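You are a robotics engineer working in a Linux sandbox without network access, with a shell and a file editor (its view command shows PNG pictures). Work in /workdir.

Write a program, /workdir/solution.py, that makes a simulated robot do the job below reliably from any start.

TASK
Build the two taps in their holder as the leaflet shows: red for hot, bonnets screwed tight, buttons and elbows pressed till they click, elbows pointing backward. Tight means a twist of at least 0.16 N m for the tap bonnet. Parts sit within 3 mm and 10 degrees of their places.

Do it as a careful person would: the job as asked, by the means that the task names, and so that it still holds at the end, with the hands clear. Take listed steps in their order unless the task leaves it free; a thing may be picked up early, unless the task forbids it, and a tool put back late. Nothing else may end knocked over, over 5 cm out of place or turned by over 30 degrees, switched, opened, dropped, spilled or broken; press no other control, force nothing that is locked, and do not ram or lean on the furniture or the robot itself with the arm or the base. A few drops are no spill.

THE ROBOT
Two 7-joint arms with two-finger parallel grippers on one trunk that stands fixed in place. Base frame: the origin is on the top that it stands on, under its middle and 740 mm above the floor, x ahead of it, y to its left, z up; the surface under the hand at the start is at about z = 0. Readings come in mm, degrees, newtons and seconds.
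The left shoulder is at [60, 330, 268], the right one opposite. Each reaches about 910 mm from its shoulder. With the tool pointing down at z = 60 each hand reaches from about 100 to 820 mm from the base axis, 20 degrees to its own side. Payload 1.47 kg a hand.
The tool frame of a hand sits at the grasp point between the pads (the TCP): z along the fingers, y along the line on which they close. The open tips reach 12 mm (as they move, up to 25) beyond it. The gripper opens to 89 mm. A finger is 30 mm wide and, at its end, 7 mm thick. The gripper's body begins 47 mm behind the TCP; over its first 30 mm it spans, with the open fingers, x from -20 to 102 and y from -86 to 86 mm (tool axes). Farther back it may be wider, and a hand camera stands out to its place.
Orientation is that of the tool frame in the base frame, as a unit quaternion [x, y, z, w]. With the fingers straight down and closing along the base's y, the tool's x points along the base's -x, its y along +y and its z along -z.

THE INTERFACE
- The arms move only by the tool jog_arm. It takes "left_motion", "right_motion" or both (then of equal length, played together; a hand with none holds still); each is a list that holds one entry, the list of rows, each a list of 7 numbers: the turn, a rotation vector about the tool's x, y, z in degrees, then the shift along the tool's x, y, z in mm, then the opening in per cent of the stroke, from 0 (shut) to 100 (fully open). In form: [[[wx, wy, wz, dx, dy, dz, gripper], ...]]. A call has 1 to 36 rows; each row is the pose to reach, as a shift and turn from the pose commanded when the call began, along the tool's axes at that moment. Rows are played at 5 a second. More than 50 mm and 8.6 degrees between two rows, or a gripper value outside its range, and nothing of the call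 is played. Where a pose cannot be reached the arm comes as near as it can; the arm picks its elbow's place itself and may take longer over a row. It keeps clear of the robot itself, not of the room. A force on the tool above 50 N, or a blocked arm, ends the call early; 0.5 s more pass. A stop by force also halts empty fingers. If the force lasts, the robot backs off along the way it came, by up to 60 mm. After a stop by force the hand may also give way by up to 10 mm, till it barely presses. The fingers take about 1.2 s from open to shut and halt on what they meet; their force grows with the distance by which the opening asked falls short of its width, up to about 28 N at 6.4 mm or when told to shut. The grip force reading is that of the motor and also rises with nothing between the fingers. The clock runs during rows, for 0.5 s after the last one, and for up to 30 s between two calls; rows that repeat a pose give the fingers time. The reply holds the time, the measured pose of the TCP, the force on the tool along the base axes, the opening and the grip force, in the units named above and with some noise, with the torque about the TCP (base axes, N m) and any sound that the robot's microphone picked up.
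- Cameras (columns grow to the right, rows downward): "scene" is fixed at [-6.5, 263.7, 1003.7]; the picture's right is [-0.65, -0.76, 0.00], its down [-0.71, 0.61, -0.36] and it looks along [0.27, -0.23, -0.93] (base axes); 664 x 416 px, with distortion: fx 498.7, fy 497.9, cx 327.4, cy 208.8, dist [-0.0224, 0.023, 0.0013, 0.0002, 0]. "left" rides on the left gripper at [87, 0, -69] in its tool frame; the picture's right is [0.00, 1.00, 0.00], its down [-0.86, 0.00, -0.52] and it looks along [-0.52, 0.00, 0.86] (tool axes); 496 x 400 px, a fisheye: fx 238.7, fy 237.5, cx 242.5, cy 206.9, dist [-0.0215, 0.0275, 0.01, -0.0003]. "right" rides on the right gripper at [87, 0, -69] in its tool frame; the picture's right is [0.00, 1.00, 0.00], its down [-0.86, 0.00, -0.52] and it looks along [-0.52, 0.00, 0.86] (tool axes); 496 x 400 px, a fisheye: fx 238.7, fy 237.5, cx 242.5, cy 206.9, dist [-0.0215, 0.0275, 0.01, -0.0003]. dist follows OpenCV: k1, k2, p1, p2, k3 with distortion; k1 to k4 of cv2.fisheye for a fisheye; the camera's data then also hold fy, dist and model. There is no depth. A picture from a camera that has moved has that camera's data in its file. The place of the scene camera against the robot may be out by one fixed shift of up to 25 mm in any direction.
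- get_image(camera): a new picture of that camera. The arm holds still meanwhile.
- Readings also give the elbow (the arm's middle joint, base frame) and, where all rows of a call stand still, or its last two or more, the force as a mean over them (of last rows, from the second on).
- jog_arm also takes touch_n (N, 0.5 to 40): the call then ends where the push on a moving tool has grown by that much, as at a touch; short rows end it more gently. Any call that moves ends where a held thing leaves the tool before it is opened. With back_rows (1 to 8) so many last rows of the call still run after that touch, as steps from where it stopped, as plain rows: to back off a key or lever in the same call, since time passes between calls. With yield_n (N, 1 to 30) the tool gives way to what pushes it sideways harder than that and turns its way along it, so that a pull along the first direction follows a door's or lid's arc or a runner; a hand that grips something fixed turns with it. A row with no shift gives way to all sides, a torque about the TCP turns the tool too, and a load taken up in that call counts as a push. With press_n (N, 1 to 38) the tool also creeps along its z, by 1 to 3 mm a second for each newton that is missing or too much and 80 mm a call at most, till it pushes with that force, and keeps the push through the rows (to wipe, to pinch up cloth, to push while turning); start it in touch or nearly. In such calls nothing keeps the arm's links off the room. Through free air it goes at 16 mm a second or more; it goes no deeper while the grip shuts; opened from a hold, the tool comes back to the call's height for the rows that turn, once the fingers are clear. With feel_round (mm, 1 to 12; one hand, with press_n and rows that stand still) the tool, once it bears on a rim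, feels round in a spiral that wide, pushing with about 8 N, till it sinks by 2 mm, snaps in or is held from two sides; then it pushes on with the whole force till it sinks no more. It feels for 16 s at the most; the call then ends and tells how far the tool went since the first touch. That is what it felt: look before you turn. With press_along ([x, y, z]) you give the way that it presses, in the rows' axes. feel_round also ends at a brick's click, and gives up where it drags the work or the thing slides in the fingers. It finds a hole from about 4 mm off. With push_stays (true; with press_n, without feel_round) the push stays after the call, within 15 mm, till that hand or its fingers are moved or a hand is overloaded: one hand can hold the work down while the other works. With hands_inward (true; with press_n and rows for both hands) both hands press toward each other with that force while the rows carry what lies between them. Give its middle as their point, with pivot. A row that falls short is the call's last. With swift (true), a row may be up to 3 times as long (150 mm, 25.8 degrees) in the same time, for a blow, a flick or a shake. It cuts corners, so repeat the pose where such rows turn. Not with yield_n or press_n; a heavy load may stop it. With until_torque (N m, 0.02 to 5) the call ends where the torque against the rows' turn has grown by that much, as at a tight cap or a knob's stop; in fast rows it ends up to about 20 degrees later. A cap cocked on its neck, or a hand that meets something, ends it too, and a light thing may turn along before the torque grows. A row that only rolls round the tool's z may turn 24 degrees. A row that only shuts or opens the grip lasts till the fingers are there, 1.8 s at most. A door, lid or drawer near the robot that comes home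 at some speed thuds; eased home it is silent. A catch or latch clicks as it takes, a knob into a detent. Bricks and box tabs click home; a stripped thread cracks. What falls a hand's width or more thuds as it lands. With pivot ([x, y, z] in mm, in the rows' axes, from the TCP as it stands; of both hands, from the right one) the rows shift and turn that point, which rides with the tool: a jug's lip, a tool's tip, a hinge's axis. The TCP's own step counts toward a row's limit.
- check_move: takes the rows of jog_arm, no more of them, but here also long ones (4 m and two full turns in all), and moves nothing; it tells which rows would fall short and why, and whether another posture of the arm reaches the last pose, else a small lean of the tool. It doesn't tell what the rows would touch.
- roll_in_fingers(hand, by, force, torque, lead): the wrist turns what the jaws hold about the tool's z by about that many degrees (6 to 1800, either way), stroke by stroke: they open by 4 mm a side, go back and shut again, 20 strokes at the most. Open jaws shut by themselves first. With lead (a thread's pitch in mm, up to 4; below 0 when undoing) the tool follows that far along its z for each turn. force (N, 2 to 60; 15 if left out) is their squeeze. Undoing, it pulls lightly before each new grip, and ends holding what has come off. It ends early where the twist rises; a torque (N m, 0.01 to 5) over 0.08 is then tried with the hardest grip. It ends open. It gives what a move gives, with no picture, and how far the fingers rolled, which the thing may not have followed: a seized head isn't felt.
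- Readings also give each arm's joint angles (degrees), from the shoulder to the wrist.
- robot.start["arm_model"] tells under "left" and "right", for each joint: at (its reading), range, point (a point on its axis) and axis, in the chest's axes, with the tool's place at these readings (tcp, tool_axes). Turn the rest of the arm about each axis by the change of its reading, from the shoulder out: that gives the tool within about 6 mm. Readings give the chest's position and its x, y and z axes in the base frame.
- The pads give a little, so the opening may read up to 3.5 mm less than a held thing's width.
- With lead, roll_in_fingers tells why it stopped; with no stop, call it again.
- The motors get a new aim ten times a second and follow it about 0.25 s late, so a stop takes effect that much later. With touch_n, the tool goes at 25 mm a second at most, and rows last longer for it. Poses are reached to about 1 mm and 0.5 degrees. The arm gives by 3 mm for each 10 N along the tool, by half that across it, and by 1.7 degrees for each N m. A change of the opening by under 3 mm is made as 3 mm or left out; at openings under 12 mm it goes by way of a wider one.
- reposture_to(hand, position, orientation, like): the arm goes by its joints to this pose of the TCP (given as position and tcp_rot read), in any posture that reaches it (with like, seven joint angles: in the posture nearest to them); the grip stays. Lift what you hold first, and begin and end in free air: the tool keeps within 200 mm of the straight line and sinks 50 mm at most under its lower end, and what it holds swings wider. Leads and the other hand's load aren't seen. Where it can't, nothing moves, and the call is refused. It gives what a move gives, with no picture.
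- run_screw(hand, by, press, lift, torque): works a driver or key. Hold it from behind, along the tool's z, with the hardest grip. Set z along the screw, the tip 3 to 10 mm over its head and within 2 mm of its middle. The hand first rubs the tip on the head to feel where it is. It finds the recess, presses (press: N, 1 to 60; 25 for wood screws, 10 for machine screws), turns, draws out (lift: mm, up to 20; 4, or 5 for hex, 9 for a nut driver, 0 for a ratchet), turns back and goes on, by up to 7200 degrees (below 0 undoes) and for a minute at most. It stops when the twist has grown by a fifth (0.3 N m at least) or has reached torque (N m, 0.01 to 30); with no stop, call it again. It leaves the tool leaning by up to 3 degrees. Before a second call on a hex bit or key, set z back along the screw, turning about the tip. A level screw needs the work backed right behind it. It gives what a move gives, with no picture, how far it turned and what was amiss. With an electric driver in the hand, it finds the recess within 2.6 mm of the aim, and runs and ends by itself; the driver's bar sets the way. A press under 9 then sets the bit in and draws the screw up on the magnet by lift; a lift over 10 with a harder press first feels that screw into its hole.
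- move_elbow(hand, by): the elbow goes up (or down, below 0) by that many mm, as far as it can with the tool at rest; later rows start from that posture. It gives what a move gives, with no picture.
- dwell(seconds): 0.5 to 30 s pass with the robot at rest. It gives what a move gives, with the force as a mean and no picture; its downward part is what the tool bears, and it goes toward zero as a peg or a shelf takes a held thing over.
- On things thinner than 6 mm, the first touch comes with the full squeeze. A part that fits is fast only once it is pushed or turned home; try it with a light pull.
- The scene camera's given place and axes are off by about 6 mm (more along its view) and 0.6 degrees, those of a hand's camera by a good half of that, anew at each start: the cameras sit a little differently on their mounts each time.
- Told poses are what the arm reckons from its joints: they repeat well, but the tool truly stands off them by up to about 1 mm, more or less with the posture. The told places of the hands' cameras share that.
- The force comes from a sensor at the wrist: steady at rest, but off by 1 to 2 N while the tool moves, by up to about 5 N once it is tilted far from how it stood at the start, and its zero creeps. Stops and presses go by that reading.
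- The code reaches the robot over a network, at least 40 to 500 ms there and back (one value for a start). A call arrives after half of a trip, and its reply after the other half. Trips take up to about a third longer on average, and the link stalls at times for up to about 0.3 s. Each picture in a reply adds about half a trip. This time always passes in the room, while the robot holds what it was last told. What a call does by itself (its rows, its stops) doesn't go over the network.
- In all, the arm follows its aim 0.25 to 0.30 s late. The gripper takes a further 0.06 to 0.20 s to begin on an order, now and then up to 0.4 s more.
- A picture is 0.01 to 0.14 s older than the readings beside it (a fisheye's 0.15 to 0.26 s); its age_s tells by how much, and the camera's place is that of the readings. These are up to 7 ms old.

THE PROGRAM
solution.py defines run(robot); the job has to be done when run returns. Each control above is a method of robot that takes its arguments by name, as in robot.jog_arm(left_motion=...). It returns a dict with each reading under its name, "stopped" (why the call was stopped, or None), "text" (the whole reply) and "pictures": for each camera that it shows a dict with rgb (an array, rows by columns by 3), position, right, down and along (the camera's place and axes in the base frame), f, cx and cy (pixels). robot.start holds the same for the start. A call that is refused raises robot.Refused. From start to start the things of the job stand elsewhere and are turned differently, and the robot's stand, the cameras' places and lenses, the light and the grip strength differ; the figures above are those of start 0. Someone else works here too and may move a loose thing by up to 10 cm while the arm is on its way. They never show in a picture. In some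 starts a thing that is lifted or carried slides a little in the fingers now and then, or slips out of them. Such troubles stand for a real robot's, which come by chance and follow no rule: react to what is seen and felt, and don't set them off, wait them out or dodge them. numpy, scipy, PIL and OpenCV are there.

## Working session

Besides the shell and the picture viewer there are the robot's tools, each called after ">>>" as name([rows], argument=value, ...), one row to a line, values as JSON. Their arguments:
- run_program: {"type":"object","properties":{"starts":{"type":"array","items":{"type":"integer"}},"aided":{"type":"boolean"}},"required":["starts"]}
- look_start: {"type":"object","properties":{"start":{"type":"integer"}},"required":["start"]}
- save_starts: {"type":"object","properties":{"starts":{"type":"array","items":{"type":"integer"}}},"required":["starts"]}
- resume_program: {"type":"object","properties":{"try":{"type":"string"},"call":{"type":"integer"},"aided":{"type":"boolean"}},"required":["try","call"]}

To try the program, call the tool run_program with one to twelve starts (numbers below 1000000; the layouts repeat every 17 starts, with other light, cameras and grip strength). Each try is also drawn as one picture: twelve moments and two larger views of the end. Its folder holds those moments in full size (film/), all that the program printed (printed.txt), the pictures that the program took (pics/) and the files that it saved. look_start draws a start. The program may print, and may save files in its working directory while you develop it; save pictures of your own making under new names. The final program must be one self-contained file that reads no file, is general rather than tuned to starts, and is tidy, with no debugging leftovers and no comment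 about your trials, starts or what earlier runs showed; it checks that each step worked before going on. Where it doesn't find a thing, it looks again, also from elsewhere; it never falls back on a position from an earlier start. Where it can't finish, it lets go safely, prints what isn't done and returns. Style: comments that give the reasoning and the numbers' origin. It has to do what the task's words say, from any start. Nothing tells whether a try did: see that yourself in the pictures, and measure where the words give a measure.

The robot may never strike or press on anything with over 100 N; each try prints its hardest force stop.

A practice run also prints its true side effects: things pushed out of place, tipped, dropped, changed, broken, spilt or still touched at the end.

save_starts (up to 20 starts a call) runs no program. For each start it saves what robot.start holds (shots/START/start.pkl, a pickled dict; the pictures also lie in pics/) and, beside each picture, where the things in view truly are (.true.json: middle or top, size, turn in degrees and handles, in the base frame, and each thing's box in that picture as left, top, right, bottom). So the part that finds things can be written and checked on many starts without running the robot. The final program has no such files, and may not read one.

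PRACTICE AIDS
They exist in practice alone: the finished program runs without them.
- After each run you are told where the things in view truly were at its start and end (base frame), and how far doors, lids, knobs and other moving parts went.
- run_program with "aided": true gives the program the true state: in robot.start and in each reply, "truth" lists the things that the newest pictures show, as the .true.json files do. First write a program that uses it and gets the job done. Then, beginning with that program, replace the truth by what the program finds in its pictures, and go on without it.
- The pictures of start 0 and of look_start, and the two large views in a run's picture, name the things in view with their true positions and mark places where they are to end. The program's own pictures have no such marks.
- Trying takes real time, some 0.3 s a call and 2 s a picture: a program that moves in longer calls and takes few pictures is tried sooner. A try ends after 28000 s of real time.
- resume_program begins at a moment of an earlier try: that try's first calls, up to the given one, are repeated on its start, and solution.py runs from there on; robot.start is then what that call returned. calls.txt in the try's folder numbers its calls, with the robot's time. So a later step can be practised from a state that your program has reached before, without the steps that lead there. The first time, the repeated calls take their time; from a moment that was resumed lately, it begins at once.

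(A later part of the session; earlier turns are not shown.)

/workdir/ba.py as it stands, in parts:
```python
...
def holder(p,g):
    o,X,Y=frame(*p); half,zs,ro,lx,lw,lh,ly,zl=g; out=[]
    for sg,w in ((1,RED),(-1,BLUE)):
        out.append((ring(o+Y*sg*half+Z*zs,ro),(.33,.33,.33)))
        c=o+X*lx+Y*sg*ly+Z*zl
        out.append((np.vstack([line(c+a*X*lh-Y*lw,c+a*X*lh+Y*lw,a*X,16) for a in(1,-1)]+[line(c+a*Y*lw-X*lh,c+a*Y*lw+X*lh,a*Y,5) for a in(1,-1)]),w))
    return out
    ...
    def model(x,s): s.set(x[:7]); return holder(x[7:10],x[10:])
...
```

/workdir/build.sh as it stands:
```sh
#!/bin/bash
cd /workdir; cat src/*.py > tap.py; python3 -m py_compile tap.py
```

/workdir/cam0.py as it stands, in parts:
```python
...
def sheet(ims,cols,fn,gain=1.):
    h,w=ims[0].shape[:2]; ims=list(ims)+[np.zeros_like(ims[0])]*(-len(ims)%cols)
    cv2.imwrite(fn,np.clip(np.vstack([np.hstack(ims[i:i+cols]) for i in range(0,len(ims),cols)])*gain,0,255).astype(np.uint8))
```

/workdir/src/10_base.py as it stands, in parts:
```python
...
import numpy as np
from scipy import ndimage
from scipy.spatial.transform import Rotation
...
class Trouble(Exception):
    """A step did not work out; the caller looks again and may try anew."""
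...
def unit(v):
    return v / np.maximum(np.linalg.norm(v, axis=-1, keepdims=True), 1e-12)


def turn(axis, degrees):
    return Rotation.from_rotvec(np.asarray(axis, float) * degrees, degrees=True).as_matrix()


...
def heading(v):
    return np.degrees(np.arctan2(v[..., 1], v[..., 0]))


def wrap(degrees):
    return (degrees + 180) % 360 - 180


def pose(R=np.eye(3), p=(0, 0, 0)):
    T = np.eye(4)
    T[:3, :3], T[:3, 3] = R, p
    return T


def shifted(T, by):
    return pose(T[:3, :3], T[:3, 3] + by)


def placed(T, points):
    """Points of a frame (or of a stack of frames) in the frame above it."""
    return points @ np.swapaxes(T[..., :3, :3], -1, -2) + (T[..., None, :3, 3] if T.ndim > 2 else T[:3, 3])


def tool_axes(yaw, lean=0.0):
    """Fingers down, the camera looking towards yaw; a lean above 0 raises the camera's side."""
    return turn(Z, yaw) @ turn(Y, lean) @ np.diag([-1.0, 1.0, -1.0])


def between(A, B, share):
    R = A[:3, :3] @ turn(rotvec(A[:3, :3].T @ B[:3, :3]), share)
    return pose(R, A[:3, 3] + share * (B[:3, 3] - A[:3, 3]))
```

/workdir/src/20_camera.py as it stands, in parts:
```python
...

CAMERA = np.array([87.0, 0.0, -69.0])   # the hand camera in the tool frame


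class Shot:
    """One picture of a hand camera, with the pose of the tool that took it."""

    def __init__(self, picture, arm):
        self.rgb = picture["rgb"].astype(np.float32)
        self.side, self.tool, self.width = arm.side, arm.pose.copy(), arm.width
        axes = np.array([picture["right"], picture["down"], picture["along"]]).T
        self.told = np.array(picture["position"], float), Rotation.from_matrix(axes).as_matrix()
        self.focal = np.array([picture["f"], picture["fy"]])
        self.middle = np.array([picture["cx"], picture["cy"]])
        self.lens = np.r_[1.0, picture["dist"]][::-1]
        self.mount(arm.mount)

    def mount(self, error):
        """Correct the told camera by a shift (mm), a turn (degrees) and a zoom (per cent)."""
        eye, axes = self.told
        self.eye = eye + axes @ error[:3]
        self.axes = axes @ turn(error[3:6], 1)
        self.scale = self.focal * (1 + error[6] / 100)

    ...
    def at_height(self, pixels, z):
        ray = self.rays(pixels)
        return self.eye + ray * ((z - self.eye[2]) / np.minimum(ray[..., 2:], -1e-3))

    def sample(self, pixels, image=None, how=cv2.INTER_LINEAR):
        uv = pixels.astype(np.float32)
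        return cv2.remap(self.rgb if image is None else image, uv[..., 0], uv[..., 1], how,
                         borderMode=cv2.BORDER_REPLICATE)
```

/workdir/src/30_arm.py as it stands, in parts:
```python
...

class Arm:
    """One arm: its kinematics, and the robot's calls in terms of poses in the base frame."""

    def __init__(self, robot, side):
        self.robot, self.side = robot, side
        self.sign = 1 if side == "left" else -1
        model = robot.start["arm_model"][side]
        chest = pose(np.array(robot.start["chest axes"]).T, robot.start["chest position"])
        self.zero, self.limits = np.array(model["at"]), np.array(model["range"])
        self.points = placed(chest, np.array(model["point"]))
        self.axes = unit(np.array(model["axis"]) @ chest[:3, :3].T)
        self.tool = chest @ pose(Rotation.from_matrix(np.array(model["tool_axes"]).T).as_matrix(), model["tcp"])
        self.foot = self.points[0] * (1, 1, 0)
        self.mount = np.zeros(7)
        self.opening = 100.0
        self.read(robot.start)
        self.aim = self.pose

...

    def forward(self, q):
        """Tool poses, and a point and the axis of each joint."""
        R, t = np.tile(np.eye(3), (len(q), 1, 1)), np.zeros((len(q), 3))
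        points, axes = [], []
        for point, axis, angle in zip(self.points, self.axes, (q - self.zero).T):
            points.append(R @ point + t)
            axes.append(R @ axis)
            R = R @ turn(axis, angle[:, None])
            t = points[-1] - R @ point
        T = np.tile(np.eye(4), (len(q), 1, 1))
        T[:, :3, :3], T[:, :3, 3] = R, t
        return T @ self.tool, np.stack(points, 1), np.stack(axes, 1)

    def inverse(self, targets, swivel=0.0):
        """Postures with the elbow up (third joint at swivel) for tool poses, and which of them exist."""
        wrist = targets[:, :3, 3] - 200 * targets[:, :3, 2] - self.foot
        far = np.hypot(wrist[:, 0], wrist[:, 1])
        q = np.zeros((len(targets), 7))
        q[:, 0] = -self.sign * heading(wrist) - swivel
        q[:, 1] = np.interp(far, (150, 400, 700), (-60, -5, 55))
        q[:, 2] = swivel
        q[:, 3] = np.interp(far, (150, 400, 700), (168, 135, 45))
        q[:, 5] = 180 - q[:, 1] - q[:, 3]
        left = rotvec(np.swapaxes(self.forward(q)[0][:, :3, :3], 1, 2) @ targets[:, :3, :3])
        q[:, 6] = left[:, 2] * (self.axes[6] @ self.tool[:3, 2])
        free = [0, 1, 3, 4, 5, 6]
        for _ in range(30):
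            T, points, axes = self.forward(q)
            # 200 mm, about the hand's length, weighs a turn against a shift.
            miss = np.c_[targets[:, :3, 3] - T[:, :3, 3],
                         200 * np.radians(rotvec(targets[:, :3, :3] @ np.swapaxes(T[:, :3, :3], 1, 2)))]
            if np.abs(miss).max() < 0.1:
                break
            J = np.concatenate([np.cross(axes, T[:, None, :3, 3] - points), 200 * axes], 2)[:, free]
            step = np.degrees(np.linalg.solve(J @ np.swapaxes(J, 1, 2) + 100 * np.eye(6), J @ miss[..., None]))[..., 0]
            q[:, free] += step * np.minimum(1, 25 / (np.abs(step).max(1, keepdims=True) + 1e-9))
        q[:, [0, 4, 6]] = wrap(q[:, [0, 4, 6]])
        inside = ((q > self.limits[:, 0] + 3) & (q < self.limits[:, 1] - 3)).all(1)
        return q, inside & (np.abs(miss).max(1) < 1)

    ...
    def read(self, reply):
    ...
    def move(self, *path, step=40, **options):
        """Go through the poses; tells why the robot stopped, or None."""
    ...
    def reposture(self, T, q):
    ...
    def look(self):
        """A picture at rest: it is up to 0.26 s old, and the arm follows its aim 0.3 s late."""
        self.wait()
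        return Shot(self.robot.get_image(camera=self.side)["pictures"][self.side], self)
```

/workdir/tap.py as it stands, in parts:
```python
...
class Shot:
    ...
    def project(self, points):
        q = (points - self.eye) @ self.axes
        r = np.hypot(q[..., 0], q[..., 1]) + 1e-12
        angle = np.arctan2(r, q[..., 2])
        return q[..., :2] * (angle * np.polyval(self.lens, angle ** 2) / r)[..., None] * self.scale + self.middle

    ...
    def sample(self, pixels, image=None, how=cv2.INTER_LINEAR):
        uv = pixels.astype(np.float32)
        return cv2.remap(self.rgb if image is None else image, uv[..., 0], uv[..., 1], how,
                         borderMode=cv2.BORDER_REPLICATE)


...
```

>>> run_program(starts=[4,15])

```text
start 4: the program ran to its end; ended at 83 s after 78 calls; force stops 0; side effects: none; picture: runs/008_start4/film.png
truly, at the start (base frame, mm): tap block middle [195.0, -229.0, 28.0], turned 56.0 degrees; valve seal middle [62.0, 430.0, 6.0], turned -59.0 degrees; red plunger middle [570.0, 296.0, 23.0], turned 97.0 degrees; spring middle [491.0, 295.0, 7.0], turned 32.0 degrees; brass washer middle [310.0, 324.0, 16.0], turned -84.0 degrees; valve seal middle [131.0, 92.0, 6.0], turned -120.0 degrees; blue plunger middle [403.0, 170.0, 23.0], turned -147.0 degrees; spring middle [287.0, 457.0, 7.0], turned 65.0 degrees; brass washer middle [317.0, 265.0, 16.0], turned -84.0 degrees; tap bonnet middle [76.0, 65.0, 12.0], turned 64.0 degrees; red push button middle [73.0, 190.0, 7.0], turned -140.0 degrees; red hose elbow middle [389.0, 35.0, 8.0], turned -121.0 degrees; tap bonnet middle [283.0, -23.0, 12.0], turned -29.0 degrees; blue push button middle [226.0, 268.0, 13.0], turned 29.0 degrees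; blue hose elbow middle [120.0, -14.0, 8.0], turned -164.0 degrees; tap leaflet middle [558.0, 28.0, 133.0], turned -93.0 degrees
truly, at the end (base frame, mm): tap block middle [195.0, -229.0, 28.0], turned 56.0 degrees; red plunger middle [570.0, 296.0, 23.0], turned 97.0 degrees; spring middle [491.0, 295.0, 7.0], turned 32.0 degrees; brass washer middle [310.0, 324.0, 16.0], turned -84.0 degrees; valve seal middle [131.0, 92.0, 6.0], turned -120.0 degrees; blue plunger middle [403.0, 170.0, 23.0], turned -147.0 degrees; spring middle [287.0, 457.0, 7.0], turned 65.0 degrees; brass washer middle [317.0, 265.0, 16.0], turned -84.0 degrees; tap bonnet middle [76.0, 65.0, 12.0], turned 64.0 degrees; red push button middle [73.0, 190.0, 7.0], turned -140.0 degrees; red hose elbow middle [389.0, 35.0, 8.0], turned -121.0 degrees; tap bonnet middle [283.0, -23.0, 12.0], turned -29.0 degrees; blue push button middle [226.0, 268.0, 13.0], turned 29.0 degrees; blue hose elbow middle [120.0, -14.0, 8.0], turned -164.0 degrees; filter housing middle [218.0, 542.0, 58.0], turned -90.0 degrees; filter housing middle [313.0, 542.0, 58.0], turned -90.0 degrees

start 15: the program ran to its end; ended at 101 s after 78 calls; force stops 0; side effects: none; picture: runs/008_start15/film.png
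truly, at the start (base frame, mm): tap block middle [144.0, -625.0, 28.0], turned -62.0 degrees; valve seal middle [165.0, -31.0, 6.0], turned 137.0 degrees; red plunger middle [346.0, 132.0, 23.0], turned -46.0 degrees; spring middle [561.0, 75.0, 7.0], turned -45.0 degrees; brass washer middle [375.0, -15.0, 16.0], turned -90.0 degrees; blue plunger middle [424.0, -246.0, 23.0], turned -86.0 degrees; spring middle [489.0, 120.0, 7.0], turned -66.0 degrees; brass washer middle [375.0, -75.0, 16.0], turned -90.0 degrees; tap bonnet middle [462.0, -580.0, 12.0], turned -13.0 degrees; red push button middle [544.0, 32.0, 7.0], turned 155.0 degrees; red hose elbow middle [177.0, -425.0, 8.0], turned -176.0 degrees; tap bonnet middle [454.0, -424.0, 12.0], turned 70.0 degrees; blue push button middle [166.0, 20.0, 7.0], turned 99.0 degrees; blue hose elbow middle [410.0, -311.0, 8.0], turned -130.0 degrees; tap leaflet middle [613.0, -257.0, 133.0], turned -87.0 degrees; parts board middle [348.0, -15.0, 7.0], turned -90.0 degrees
truly, at the end (base frame, mm): tap block middle [144.0, -625.0, 28.0], turned -62.0 degrees; valve seal middle [165.0, -31.0, 6.0], turned 137.0 degrees; red plunger middle [346.0, 132.0, 23.0], turned -46.0 degrees; spring middle [561.0, 75.0, 7.0], turned -45.0 degrees; brass washer middle [375.0, -15.0, 16.0], turned -90.0 degrees; blue plunger middle [424.0, -246.0, 23.0], turned -86.0 degrees; spring middle [489.0, 120.0, 7.0], turned -66.0 degrees; brass washer middle [375.0, -75.0, 16.0], turned -90.0 degrees; tap bonnet middle [462.0, -580.0, 12.0], turned -13.0 degrees; red push button middle [544.0, 32.0, 7.0], turned 155.0 degrees; red hose elbow middle [177.0, -425.0, 8.0], turned -176.0 degrees; tap bonnet middle [454.0, -424.0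, 12.0], turned 70.0 degrees; blue push button middle [166.0, 20.0, 7.0], turned 99.0 degrees; blue hose elbow middle [410.0, -311.0, 8.0], turned -130.0 degrees; filter base middle [308.0, 510.0, 29.0], turned -90.0 degrees; top disc middle [433.0, 509.0, 8.0], turned -90.0 degrees
```

```bash
cd /workdir; cat > ortho.py <<'E'
from tap import *
import pickle,glob,sys
def load(st,pat='survey.pkl'):
    f=sorted(glob.glob(f'runs/*_start{st}/{pat}'))[-1]
    S=pickle.load(open(f,'rb'))
    for s in S: s.rgb=s.rgb.astype(np.float32)
    return S
def ortho(S,res=1.3):
    xs=np.arange(750,-100,-res); ys=np.arange(900,-900,-res)
    P=np.stack([*np.meshgrid(xs,ys,indexing='ij'),np.zeros((len(xs),len(ys)))+5],-1)
    best=np.zeros(P.shape[:2]); out=np.zeros(P.shape,np.float32)
    for s in S:
        uv=s.project(P); d=P-s.eye; q=-d[...,2]/np.linalg.norm(d,axis=-1)**2
        ok=(uv[...,0]>5)&(uv[...,0]<490)&(uv[...,1]>3)&(uv[...,1]<np.where(abs(uv[...,0]-245)<50,235,290))&(np.linalg.norm(uv-s.middle,axis=-1)<265)
        m=ok&(q>best); out[m]=s.sample(uv)[m]; best[m]=q[m]
    return np.clip(out[...,::-1]*1.2,0,255).astype(np.uint8)
if __name__=='__main__':
    cv2.imwrite('v/a.png',np.vstack([ortho(load(int(a))) for a in sys.argv[1:]]))
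E
python3 ortho.py 4 15
```

```text
(no output)
```

View /workdir/v/a.png

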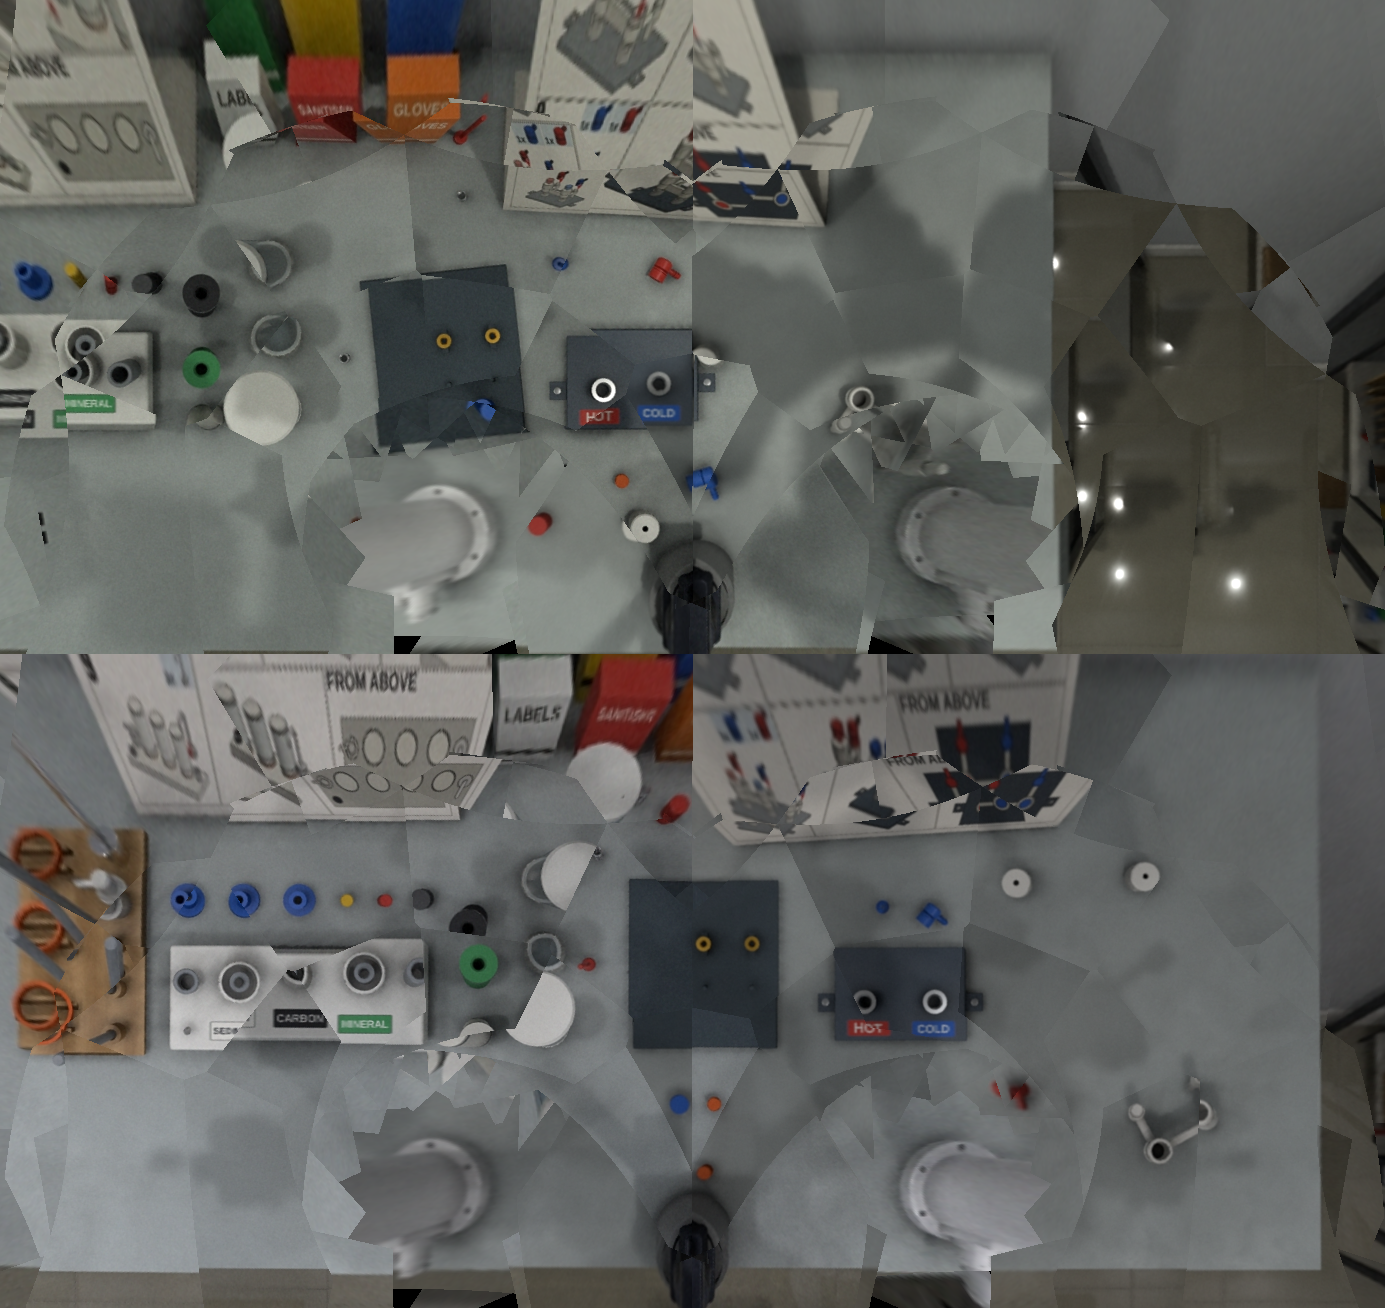

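```bash
cd /workdir; cat >> src/20_camera.py <<'E'
    def blobs(self, colour):
        """The outlines of the patches of one of the parts' strong colours."""
        if colour not in self.found:
            mask = (self.tint(colour) > 0.5).astype(np.uint8)
            outlines = cv2.findContours(mask, cv2.RETR_EXTERNAL, cv2.CHAIN_APPROX_NONE)[0]
            self.found[colour] = [outline[:, 0].astype(float) for outline in outlines if len(outline) > 12]
        return self.found[colour]

    def tint(self, colour):
        """From 0 to 1, how surely each pixel has the colour, whatever the light on it."""
        if self.hsv is None:
            # The bench fills most of a picture and is nearly grey: that takes the colour cast out.
            smooth = cv2.GaussianBlur(self.rgb, (0, 0), 0.7)
            seen = smooth[:240:4, 40:-40:4].reshape(-1, 3) + 1
            cast = np.median(seen / seen.mean(1, keepdims=True), 0)
            self.hsv = cv2.cvtColor((smooth / np.clip(cast, 0.88, 1.12)).astype(np.float32), cv2.COLOR_RGB2HSV)
        hue, saturation, value = np.moveaxis(self.hsv, 2, 0)
        low, high, least = HUES[colour]
        fits = (hue - low) % 360 < high - low
        return (fits * np.clip((saturation * value / (value + 8) - least) / 0.2 + 0.5, 0, 1)).astype(np.float32)


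# ---------------------------------------------------------------- fitting shapes to edges
#
# An edge point is four vectors: its place, the edge's direction, the way out of the shape, and the
# mix of red, green and blue that drops along that way (all zero: any change counts).

def ring(middle, radius, drop, count=48):
    angle = np.arange(count)[:, None] * 2 * np.pi / count
    out = X * np.cos(angle) + Y * np.sin(angle)
    return np.stack([middle + radius * out, np.cross(Z, out), out, np.tile(drop, (count, 1))], 1)


def line(a, b, out, drop, count):
    share = (np.arange(count)[:, None] + 1) / (count + 1)
    return np.stack([a + (b - a) * share, *(np.tile(v, (count, 1)) for v in (unit(b - a), out, drop))], 1)


def find_edges(shot, T, edges, reach):
    """Searches across each edge; gives the pixel found, the way out in the picture and a trust from 0 to 1."""
    uv, along, out = (shot.project(placed(T, edges[:, 0] + nudge)) for nudge in (0, 0.1 * edges[:, 1], 0.1 * edges[:, 2]))
    along = unit(along - uv)
    normal = along[:, ::-1] * (1, -1)
    normal *= np.sign(np.sum(normal * (out - uv), 1))[:, None]
    offsets = np.arange(-reach - 2, reach + 2.01, 0.25)
    track = uv[:, None] + normal[:, None] * offsets[:, None]
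    profile = np.mean([shot.sample(track + along[:, None] * k, how=cv2.INTER_CUBIC) for k in (-1, 0, 1)], 0)
    slope = -4 * ndimage.gaussian_filter1d(profile, 2, axis=1, order=1)
    drop = edges[:, 3]
    slope = np.where(drop.any(1)[:, None], np.sum(slope * drop[:, None], 2), np.abs(slope).mean(2))
    peaks = (slope >= np.roll(slope, 1, 1)) & (slope >= np.roll(slope, -1, 1)) & (np.abs(offsets) <= reach)
    score = np.where(peaks, slope * (1 - 0.5 * (offsets / reach) ** 2), 0)
    row, best = np.arange(len(edges)), np.clip(score.argmax(1), 1, len(offsets) - 2)
    a, b, c = (slope[row, best + k] for k in (-1, 0, 1))
    offset = np.clip(offsets[best] + 0.125 * (a - c) / np.minimum(a - 2 * b + c, -1e-6), -reach, reach)
    # The grain gives slopes of about 2 grey levels a pixel; 8 is an edge for sure.
    return uv + normal * offset[:, None], normal, np.clip(score[row, best] / 8, 0, 1) ** 2 * shot.holds(uv)


def adjust(place, edges, spread, shots, reaches):
    """Robust least squares of a shape's edges in several pictures.

    place(x, shot) is the shape's pose for the unknowns x, which are 0 give or take spread;
    edges(eye) lists its edge points as seen from eye. Gives x and the share of edges that agree.
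    """
    x, stiffness = np.zeros(len(spread)), 1 / np.square(spread)
    for reach in reaches:
        seen = []
        for shot in shots:
            T = place(x, shot)
            points = edges(placed(np.linalg.inv(T), shot.eye))
            seen.append((shot, points[:, 0], *find_edges(shot, T, points, reach)))

        def misses(x):
            parts = []
            for shot, points, found, normal, _ in seen:
                points = placed(place(x, shot), points)
                parts.append(np.sum((shot.project(points) - found) * normal, 1))
            return np.concatenate(parts)

        trust, miss = np.concatenate([entry[-1] for entry in seen]), misses(x)
        J = np.array([(misses(x + 0.01 * e) - miss) / 0.01 for e in np.eye(len(x))]).T
        step = np.zeros(len(x))
        for k in range(8):
            weight = trust / (1 + ((miss + J @ step) / max(0.4, reach * 0.6 ** k)) ** 2)
            step = -np.linalg.solve(J.T @ (J * weight[:, None]) + np.diag(stiffness), J.T @ (weight * miss) + stiffness * x)
        x = x + step
    return x, float(np.mean((np.abs(misses(x)) < 1) & (trust > 0.25)))

E
python3 - <<'E'
s=open('/workdir/src/20_camera.py').read()
s=s.replace("""# the hand camera in the tool frame
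""","""# the hand camera in the tool frame

# The range of hues (degrees) and the least saturation of each strong colour.
HUES = {"red": (-25, 11, 0.36), "orange": (11, 31, 0.42), "brass": (31, 62, 0.42), "blue": (195, 245, 0.42)}
# The mix of red, green and blue that drops from each colour to anything grey, black or white.
DROPS = {"red": (1, -0.6, -0.4), "orange": (1, -0.2, -0.8), "brass": (0.6, 0.4, -1), "blue": (-0.8, -0.2, 1)}
BRIGHT = np.ones(3) / 3
""")
s=s.replace("        self.mount(arm.mount)\n","        self.hsv, self.found = None, {}\n        self.mount(arm.mount)\n")
s=s.replace("    def sample(self","""    def holds(self, pixels):
        \"\"\"Whether pixels lie in the picture and in the fisheye's circle.\"\"\"
        rows, columns = self.rgb.shape[:2]
        inside = (pixels > 3).all(-1) & (pixels < (columns - 4, rows - 4)).all(-1)
        return inside & (np.linalg.norm(pixels - self.middle, axis=-1) < 1.1 * self.focal[0])

    def sample(self""")
open('/workdir/src/20_camera.py','w').write(s)
E
cat >> src/30_arm.py <<'E'
    def route(self, goal, q, height):
        """Poses from here up to the height, round the arm's foot, and down to the goal with its posture q."""
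        ends = []
        for T, last_joint in ((self.aim, self.q[6]), (goal, q[6])):
            away = T[:3, 3] - self.foot
            yaw = heading(T[:3, 1]) - 90
            # The last joint has less than a full turn, so its reading decides which way round the hand goes.
            twist = 180 + self.sign * last_joint
            twist += wrap(yaw - heading(away) - twist)
            ends.append((np.array([heading(away), np.hypot(*away[:2]), max(away[2], height), twist]),
                         pose(turn(Z, -yaw) @ T[:3, :3])))
        (a, A), (b, B) = ends
        count = int(max(abs(b[0] - a[0]) / 7, abs(b[3] - a[3]) / 15, abs(b[1] - a[1]) / 50)) + 1
        path = []
        for share in np.linspace(0, 1, count + 1):
            bearing, far, z, twist = a + share * (b - a)
            path.append(pose(turn(Z, bearing + twist) @ between(A, B, share)[:3, :3],
                             self.foot + turn(Z, bearing) @ (far, 0, z)))
        return path + [goal]

    def travel(self, goal, height, swivel=0.0, step=45):
        q, exists = self.inverse(goal[None], swivel)
        if not exists[0]:
            raise Trouble(f"the {self.side} arm does not reach {goal[:3, 3].round()}")
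        *path, _ = self.route(goal, q[0], height)
        stop = self.move(*path, step=step)
        if stop and stop != "fell short":
            raise Trouble(stop)
        # Left to itself the elbow may sink towards the bench, so it is set right while there is room.
        q, exists = self.inverse(path[-1][None], swivel)
        if exists[0] and (stop or np.abs(self.q - q[0])[[0, 1, 2, 6]].max() > 25):
            self.reposture(path[-1], q[0])
        if np.abs(goal[:3, 3] - self.aim[:3, 3]).max() > 1.5:
            stop = self.move(goal, step=step)
            if stop:
                raise Trouble(stop)

    def station(self, bearing, far, z, twist):
        """A pose round the arm's foot; bearing and twist count towards the arm's own side."""
        return pose(tool_axes(self.sign * (bearing + twist)), self.foot + turn(Z, self.sign * bearing) @ (far, 0, z))

E
cat > src/50_holder.py <<'E'

# ---------------------------------------------------------------- the holder

def holder_edges(sockets):
    edges = []
    for colour, side in SIDES.items():
        middle, drop = np.array([-34, side * SPACING, PLATE + 0.2]), DROPS[colour]
        for way in (1, -1):
            edges.append(line(middle + way * 10 * X - 27 * Y, middle + way * 10 * X + 27 * Y, way * X, drop, 16))
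            edges.append(line(middle + way * 27 * Y - 10 * X, middle + way * 27 * Y + 10 * X, way * Y, drop, 6))
        if sockets:
            edges.append(ring(np.array([0, side * SPACING, SOCKET_TOP]), 14.05, BRIGHT, 32))
    return np.concatenate(edges)


def holder_in(shot):
    """The holder's pose from its two labels, 54 by 20 mm each, or None."""
    labels = {colour: [] for colour in SIDES}
    for colour in SIDES:
        for outline in shot.blobs(colour):
            flat = shot.at_height(outline, PLATE)[:, :2].astype(np.float32)
            middle, size, angle = cv2.minAreaRect(flat)
            if abs(max(size) - 53) < 8 and abs(min(size) - 19) < 6 and shot.holds(outline).all():
                labels[colour].append((np.r_[middle, 0], angle + 90 * (size[1] > size[0])))
    for (hot, hot_angle), (cold, cold_angle) in itertools.product(labels["red"], labels["blue"]):
        across = heading(hot - cold)
        askew = max(abs(wrap(2 * (angle - across))) / 2 for angle in (hot_angle, cold_angle))
        if abs(np.linalg.norm(hot - cold) - 2 * SPACING) < 9 and askew < 12:
            R = turn(Z, across - 90)
            return pose(R, (hot + cold) / 2 + R @ (34, 0, 0))
    return None


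def view_of(point, yaw, lean, distance, off):
    """The tool pose whose camera sees the point from a distance, off degrees from the tool's z."""
    R = tool_axes(yaw, lean)
    return pose(R, point - R @ (CAMERA + distance * turn(Y, -off) @ Z))


def calibrate(arm, shots):
    """Fits the camera's mount and the holder's pose, as this arm reckons it, to pictures from all round."""
    sightings = [(shot, holder_in(shot)) for shot in shots]
    sightings = [(shot, T) for shot, T in sightings if T is not None]
    if len(sightings) < 5:
        raise Trouble(f"the {arm.side} camera saw the holder's labels in too few pictures")
    shots, first = [shot for shot, _ in sightings], sightings[0][1]
    labels = np.array([(-34, SPACING, PLATE), (-34, -SPACING, PLATE)])
    pixels = [shot.project(placed(T, labels)) for shot, T in sightings]
    spread = np.r_[8, 8, 8, 0.5, 0.5, 0.5, 1, 20, 20, 1, 5]
    start = np.zeros(len(spread))

    def place(x, shot):
        x = x + start
        shot.mount(x[:7])
        return shifted(first @ pose(turn(Z, x[10])), x[7:10])

    def label_misses(x):
        poses = [place(x, shot) for shot in shots]
        return np.r_[np.ravel([shot.project(placed(T, labels)) - uv for shot, T, uv in zip(shots, poses, pixels)]), x / spread]

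    # The mount may be 10 mm out, too far for edges to find each other, so the labels' middles go first.
    start = optimize.least_squares(label_misses, np.zeros(len(spread)), loss="soft_l1").x
    edges = holder_edges(sockets=True)
    x, agree = adjust(place, lambda eye: edges, spread, shots, (3, 2, 2))
    if agree < 0.6:
        raise Trouble(f"the {arm.side} camera's pictures of the holder do not agree")
    arm.mount, arm.holder = (x + start)[:7], place(x, shots[0])
    return agree

E
cat > src/40_parts.py <<'E'

# ---------------------------------------------------------------- the parts
#
# All sizes are in mm and were measured in close pictures. The holder's frame lies on the bench midway
# between its sockets, with x pointing backward (away from the labels) and y towards HOT.

SIDES = {"red": 1, "blue": -1}
SPACING = 42.0        # from the middle to each tap
PLATE = 10.0          # top of the holder's plate, on which the block's legs come to stand
SOCKET_TOP = 26.0

E
sed -i 's/from scipy import ndimage/from scipy import ndimage, optimize/' src/10_base.py
./build.sh
cat > solution.py <<'E'
import sys,pickle
sys.path.insert(0,'/workdir')
from tap import *
np.set_printoptions(precision=2,suppress=True,linewidth=170)
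def run(robot):
    arms=[Arm(robot,s) for s in ('left','right')]
    shots=[]; cal=[]
    def park(A): A.travel(A.station(45,300,330,90),250)
    for A in arms:
        A.opening=0; T=A.station(45,300,330,90); A.reposture(T,A.inverse(T[None])[0][0])
    ST=[(b,390,210,90) for b in range(-52,53,13)]+[(b,270,210,270) for b in range(91,-72,-18)]
    for A in arms:
        for s in ST:
            T=A.station(*s)
            if abs(T[1,3])<400: A.travel(T,210); shots.append(A.look())
        park(A)
    H=[T for T in map(holder_in,shots) if T is not None]
    print(len(H),[T[:2,3].round() for T in H])
    H=H[np.argmin([sum(np.linalg.norm(a[:3,3]-b[:3,3]) for b in H) for a in H])]
    for A in arms:
        c=placed(H,np.array([-17,0,15.])); az=heading(c-A.foot); mine=[]
        for twist,lean,off in ((35,0,8),(35,0,30),(110,20,25),(110,0,8),(180,-20,10),(180,0,30),(250,0,8),(325,20,25),(325,0,8)):
            A.travel(view_of(c,az+A.sign*twist,lean,175,off),120); mine.append(A.look())
        cal+=mine
        print(A.side,calibrate(A,mine),A.mount,A.holder[:3,3],heading(A.holder[:3,0]))
        for s in ST:
            T=A.station(*s)
            if abs(T[1,3])>=400 and abs(T[1,3]-H[1,3])<600: A.travel(T,210); shots.append(A.look())
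        park(A)
        for s in shots+cal:
            if s.side==A.side: s.mount(A.mount)
    for s in shots+cal: s.rgb=s.rgb.astype(np.uint8); s.hsv=None; s.found={}
    pickle.dump(shots,open('survey.pkl','wb')); pickle.dump(cal,open('cal.pkl','wb')); pickle.dump({A.side:(A.mount,A.holder) for A in arms},open('arms.pkl','wb'))
E
```

```text
(no output)
```

>>> run_program(starts=[4,15])

```text
start 4: the program ran to its end; ended at 262 s after 184 calls; force stops 0; side effects: none; picture: runs/009_start4/film.png
truly, at the start (base frame, mm): tap block middle [195.0, -229.0, 28.0], turned 56.0 degrees; valve seal middle [62.0, 430.0, 6.0], turned -59.0 degrees; red plunger middle [570.0, 296.0, 23.0], turned 97.0 degrees; spring middle [491.0, 295.0, 7.0], turned 32.0 degrees; brass washer middle [310.0, 324.0, 16.0], turned -84.0 degrees; valve seal middle [131.0, 92.0, 6.0], turned -120.0 degrees; blue plunger middle [403.0, 170.0, 23.0], turned -147.0 degrees; spring middle [287.0, 457.0, 7.0], turned 65.0 degrees; brass washer middle [317.0, 265.0, 16.0], turned -84.0 degrees; tap bonnet middle [76.0, 65.0, 12.0], turned 64.0 degrees; red push button middle [73.0, 190.0, 7.0], turned -140.0 degrees; red hose elbow middle [389.0, 35.0, 8.0], turned -121.0 degrees; tap bonnet middle [283.0, -23.0, 12.0], turned -29.0 degrees; blue push button middle [226.0, 268.0, 13.0], turned 29.0 degrees; blue hose elbow middle [120.0, -14.0, 8.0], turned -164.0 degrees; tap leaflet middle [558.0, 28.0, 133.0], turned -93.0 degrees
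truly, at the end (base frame, mm): tap block middle [195.0, -229.0, 28.0], turned 56.0 degrees; valve seal middle [62.0, 430.0, 6.0], turned -59.0 degrees; red plunger middle [570.0, 296.0, 23.0], turned 97.0 degrees; spring middle [491.0, 295.0, 7.0], turned 32.0 degrees; brass washer middle [310.0, 324.0, 16.0], turned -84.0 degrees; valve seal middle [131.0, 92.0, 6.0], turned -120.0 degrees; blue plunger middle [403.0, 170.0, 23.0], turned -147.0 degrees; spring middle [287.0, 457.0, 7.0], turned 65.0 degrees; brass washer middle [317.0, 265.0, 16.0], turned -84.0 degrees; tap bonnet middle [76.0, 65.0, 12.0], turned 64.0 degrees; red push button middle [73.0, 190.0, 7.0], turned -140.0 degrees; red hose elbow middle [389.0, 35.0, 8.0], turned -121.0 degrees; tap bonnet middle [283.0, -23.0, 12.0], turned -29.0 degrees; blue push button middle [226.0, 268.0, 13.0], turned 29.0 degrees; blue hose elbow middle [120.0, -14.0, 8.0], turned -164.0 degrees; filter housing middle [313.0, 542.0, 58.0], turned -90.0 degrees
9 [array([247.,  76.]), array([247.,  76.]), array([244.,  85.]), array([247.,  86.]), array([248.,  86.]), array([250.,  85.]), array([253.,  78.]), array([253.,  81.]), array([254.,  83.])]
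left 0.9546783625730995 [ 2.28  0.36  2.65 -0.44  0.22  0.15  0.12] [247.76  80.61   0.1 ] 0.14097829947971172
right 0.9893092105263158 [ 1.28  3.53  2.6  -0.07  0.26  0.06  0.6 ] [247.79  80.22   0.2 ] 0.16856159593057574

start 15: the program crashed; ended at 146 s after 94 calls; force stops 0; side effects: none; picture: runs/009_start15/film.png
truly, at the start (base frame, mm): tap block middle [144.0, -625.0, 28.0], turned -62.0 degrees; valve seal middle [165.0, -31.0, 6.0], turned 137.0 degrees; red plunger middle [346.0, 132.0, 23.0], turned -46.0 degrees; spring middle [561.0, 75.0, 7.0], turned -45.0 degrees; brass washer middle [375.0, -15.0, 16.0], turned -90.0 degrees; blue plunger middle [424.0, -246.0, 23.0], turned -86.0 degrees; spring middle [489.0, 120.0, 7.0], turned -66.0 degrees; brass washer middle [375.0, -75.0, 16.0], turned -90.0 degrees; tap bonnet middle [462.0, -580.0, 12.0], turned -13.0 degrees; red push button middle [544.0, 32.0, 7.0], turned 155.0 degrees; red hose elbow middle [177.0, -425.0, 8.0], turned -176.0 degrees; tap bonnet middle [454.0, -424.0, 12.0], turned 70.0 degrees; blue push button middle [166.0, 20.0, 7.0], turned 99.0 degrees; blue hose elbow middle [410.0, -311.0, 8.0], turned -130.0 degrees; tap leaflet middle [613.0, -257.0, 133.0], turned -87.0 degrees; parts board middle [348.0, -15.0, 7.0], turned -90.0 degrees
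truly, at the end (base frame, mm): tap block middle [144.0, -625.0, 28.0], turned -62.0 degrees; red plunger middle [346.0, 132.0, 23.0], turned -46.0 degrees; spring middle [561.0, 75.0, 7.0], turned -45.0 degrees; brass washer middle [375.0, -15.0, 16.0], turned -90.0 degrees; blue plunger middle [424.0, -246.0, 23.0], turned -86.0 degrees; spring middle [489.0, 120.0, 7.0], turned -66.0 degrees; brass washer middle [375.0, -75.0, 16.0], turned -90.0 degrees; tap bonnet middle [462.0, -580.0, 12.0], turned -13.0 degrees; red push button middle [544.0, 32.0, 7.0], turned 155.0 degrees; red hose elbow middle [177.0, -425.0, 8.0], turned -176.0 degrees; tap bonnet middle [454.0, -424.0, 12.0], turned 70.0 degrees; blue push button middle [166.0, 20.0, 7.0], turned 99.0 degrees; blue hose elbow middle [410.0, -311.0, 8.0], turned -130.0 degrees; parts board middle [348.0, -15.0, 7.0], turned -90.0 degrees; tap leaflet middle [613.0, -257.0, 133.0], turned -87.0 degrees
11 [array([ 292., -276.]), array([ 294., -273.]), array([ 299., -273.]), array([ 298., -273.]), array([ 298., -273.]), array([ 297., -273.]), array([ 297., -272.]), array([ 296., -269.]), array([ 295., -269.]), array([ 296., -271.]), array([ 296., -272.])]
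Traceback (most recent call last):
  File "solution.py", line 23, in run
    A.travel(view_of(c,az+A.sign*twist,lean,175,off),120); mine.append(A.look())
    ~~~~~~~~^^^^^^^^^^^^^^^^^^^^^^^^^^^^^^^^^^^^^^^^^^^^^
  File "/workdir/tap.py", line 365, in travel
    self.reposture(path[-1], q[0])
    ~~~~~~~~~~~~~~^^^^^^^^^^^^^^^^
  File "/workdir/tap.py", line 321, in reposture
    raise Trouble(f"the {self.side} arm cannot take a posture: {refusal}") from None
tap.Trouble: the left arm cannot take a posture: it found no way there; nothing moved
```

```bash
cd /workdir; tail -5 runs/009_start15/calls.txt; ls runs/009_start15/film; python3 -c "
import cv2,glob
f=sorted(glob.glob('runs/009_start15/film/*'));im=cv2.imread('runs/009_start15/film.png');print(im.shape);cv2.imwrite('v/a.png',im[600:])"
```

```text
89 139.2 s jog_arm
90 140.9 s jog_arm
91 142.0 s dwell
92 142.2 s get_image
93 145.6 s jog_arm
00_0s.png
01_14s.png
02_26s.png
03_37s.png
04_49s.png
05_65s.png
06_76s.png
07_93s.png
08_106s.png
09_116s.png
10_131s.png
11_146s.png
(1000, 1280, 3)
```

View /workdir/v/a.png

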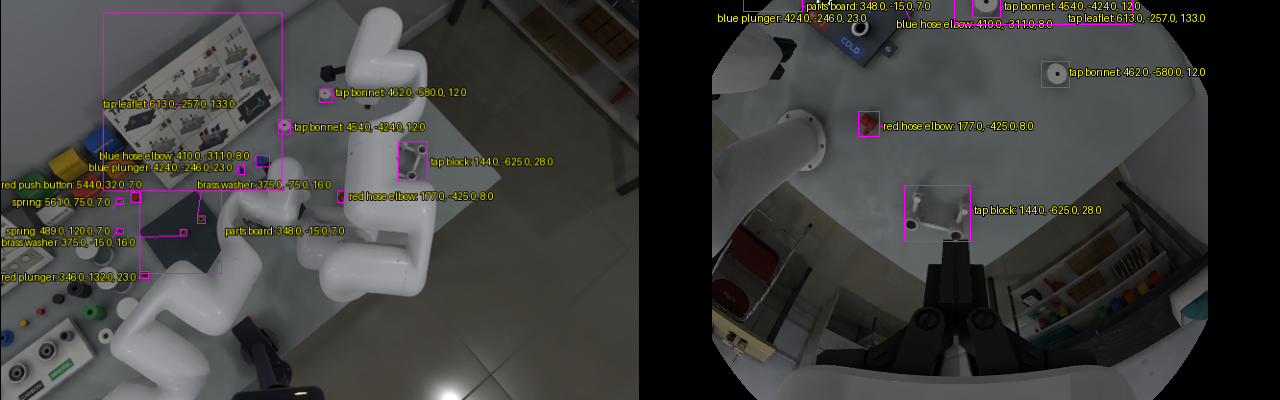

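```bash
cd /workdir; python3 - <<'E'
s=open('/workdir/src/30_arm.py').read()
a=s.index("        self.zero, self.limits"); b=s.index("        self.mount = ")
s=s[:a]+'''        self.limits = np.array(model["range"])
        self.points = placed(chest, np.array(model["point"]))
        self.axes = unit(np.array(model["axis"]) @ chest[:3, :3].T)
        # The model is told for the posture at the start; it is kept for the arm stretched upright.
        links, points, axes = self.chain(-np.array([model["at"]]))
        self.points, self.axes = points[0], axes[0]
        tool = pose(Rotation.from_matrix(np.array(model["tool_axes"]).T).as_matrix(), model["tcp"])
        self.tool = links[0, -1] @ chest @ tool
        self.foot = self.points[0] * (1, 1, 0)
'''+s[b:]
a=s.index("    def forward("); b=s.index("    def inverse(")
s=s[:a]+'''    def chain(self, q):
        """How each link has moved from the upright posture, and a point and the axis of each joint."""
        links = np.tile(np.eye(4), (len(q), 8, 1, 1))
        points, axes = np.zeros((2, len(q), 7, 3))
        for j, (point, axis) in enumerate(zip(self.points, self.axes)):
            R, t = links[:, j, :3, :3], links[:, j, :3, 3]
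            points[:, j], axes[:, j] = R @ point + t, R @ axis
            R = R @ turn(axis, q[:, j, None])
            links[:, j + 1, :3, :3], links[:, j + 1, :3, 3] = R, points[:, j] - R @ point
        return links, points, axes

    def forward(self, q):
        links, points, axes = self.chain(q)
        return links[:, -1] @ self.tool, points, axes

    def body(self, q):
        """The middles of the balls that stand for the arm."""
        links = self.chain(q)[0][:, BODY[:, 0].astype(int)]
        return (links[..., :3, :3] @ (self.foot + BODY[:, 1:4])[..., None])[..., 0] + links[..., :3, 3]

'''+s[b:]
s=s.replace("class Arm:",'''# Balls that stand for an arm stretched upright: link, middle from its foot, radius.
BODY = np.array([
    (0, 0, 0, 10, 58), (0, 0, 0, 60, 52), (0, 0, 0, 110, 50), (1, 0, 0, 160, 50), (1, 0, 0, 215, 52),
    (1, 0, 0, 268, 54), (1, 0, 40, 268, 52), (2, 0, 85, 268, 50), (2, 0, 85, 330, 45), (2, 0, 45, 395, 48),
    (2, 0, 0, 440, 48), (3, 10, 0, 500, 48), (3, 52, 0, 561, 50), (4, 52, -75, 561, 48), (4, 20, -70, 620, 42),
    (4, -15, -35, 680, 44), (4, -25, 0, 730, 44), (5, -25, 20, 790, 42), (5, -25, 60, 850, 36), (5, -25, 60, 904, 38),
    (6, -25, 0, 904, 44), (6, -101, 0, 895, 44), (6, -101, 0, 935, 44), (6, -101, 0, 980, 42)], float)


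class Arm:''')
open('/workdir/src/30_arm.py','w').write(s)
E
./build.sh; cat > body.py <<'E'
from tap import *
import pickle,cam0,types
ims=[]
for st in (1,6,7,12):
    d=pickle.load(open(f'shots/{st}/start.pkl','rb')); pic=d['pictures']['scene']
    im=cv2.resize(pic['rgb'][...,::-1],None,fx=1.1,fy=1.1)
    for side in ('left','right'):
        A=Arm(types.SimpleNamespace(start=d),side)
        B=A.body(A.q[None])[0]
        for b,r,l in zip(B,BODY[:,4],BODY[:,0]):
            z=(b-pic['position'])@pic['along']
            if z<50: continue
            uv=cam0.project(pic,b)*1.1
            cv2.circle(im,tuple(int(x) for x in uv),int(r*pic['f']/z*1.1),[(255,0,0),(0,200,0),(0,0,255)][int(l)%3],1,cv2.LINE_AA)
    ims.append(im)
cam0.sheet(ims,2,'v/a.png')
E
python3 body.py
```

```text
(no output)
```

View /workdir/v/a.png

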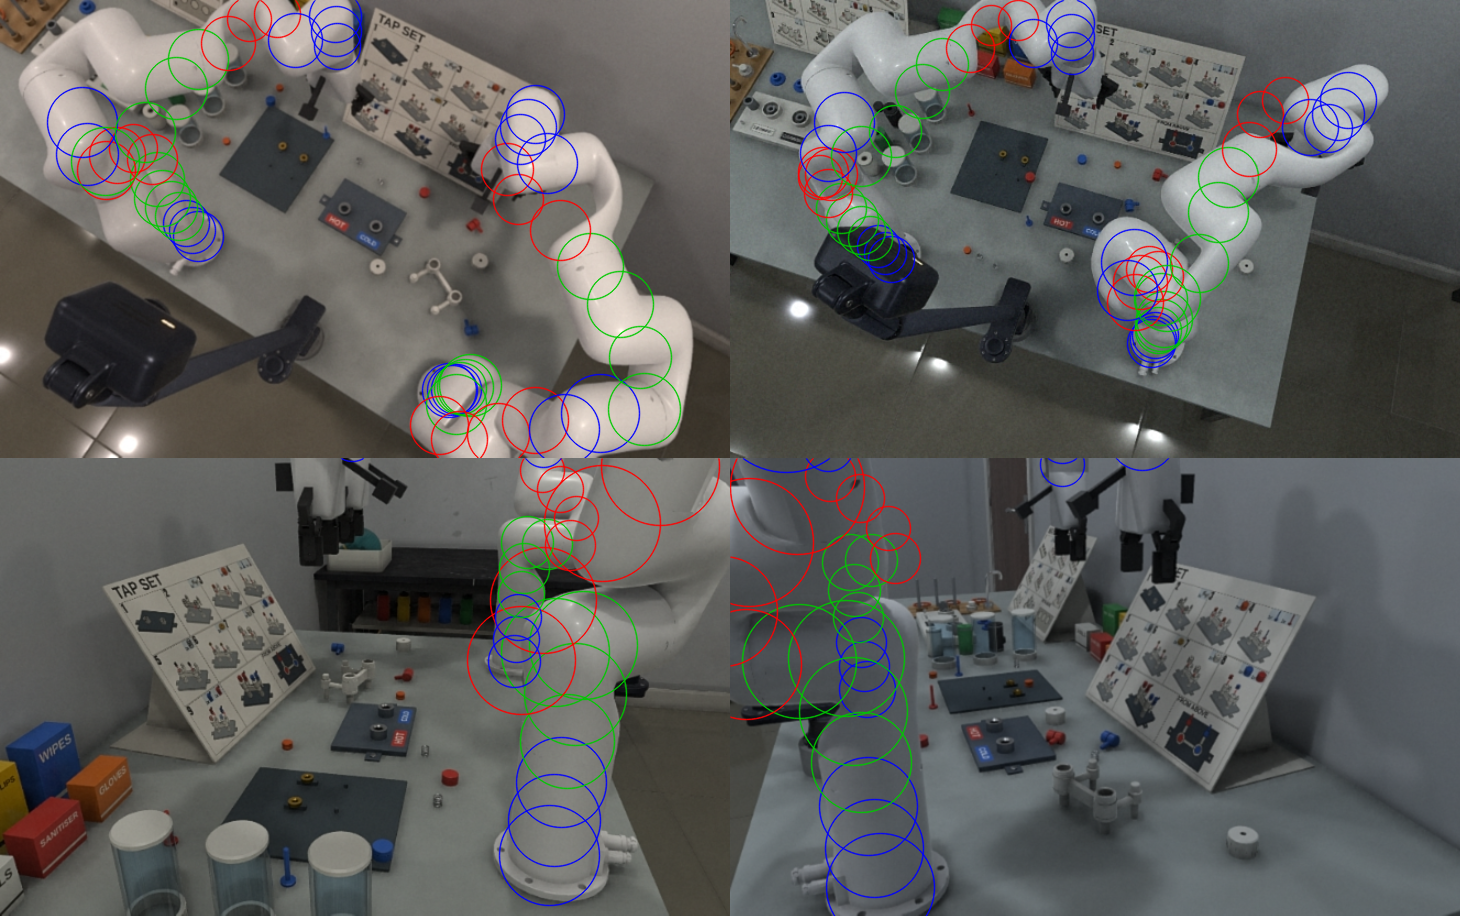

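```bash
cd /workdir; python3 - <<'E'
s=open('/workdir/src/30_arm.py').read()
a=s.index("BODY = np"); b=s.index("class Arm")
s=s[:a]+'''BODY = np.array([
    (0, 0, 0, 5, 58), (0, 0, 0, 55, 50), (0, 0, 0, 105, 48), (1, 0, 0, 160, 48), (1, 0, 0, 215, 50),
    (1, 0, 0, 268, 52), (1, 0, 45, 268, 50), (2, 0, 95, 268, 50), (2, 0, 95, 330, 45), (2, 0, 50, 390, 48),
    (2, 0, 0, 420, 48), (3, 10, 0, 500, 48), (3, 52, 0, 561, 50), (4, 52, -90, 561, 48), (4, 20, -85, 620, 42),
    (4, -15, -40, 665, 44), (4, -25, 0, 700, 44), (5, -25, 0, 770, 42), (5, -25, -55, 840, 36), (5, -25, -65, 904, 38),
    (6, -25, 0, 904, 42), (6, -101, 0, 870, 42), (6, -101, 0, 925, 44), (6, -101, 0, 980, 42)], float)


'''+s[b:]
s=s.replace("(self.foot + BODY[:, 1:4])[..., None]","(self.foot + BODY[:, 1:4] * (1, -self.sign, 1))[..., None]")
s=s.replace("# Balls that stand for an arm stretched upright: link, middle from its foot, radius.","# Balls that stand for the right arm stretched upright (the left is its mirror image): link, middle\n# from the foot, radius. They were matched to the arms' outlines in pictures.")
open('/workdir/src/30_arm.py','w').write(s)
E
./build.sh; sed -i 's/(1,6,7,12)/(1,6,9,15)/' body.py; python3 body.py
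```

```text
(no output)
```

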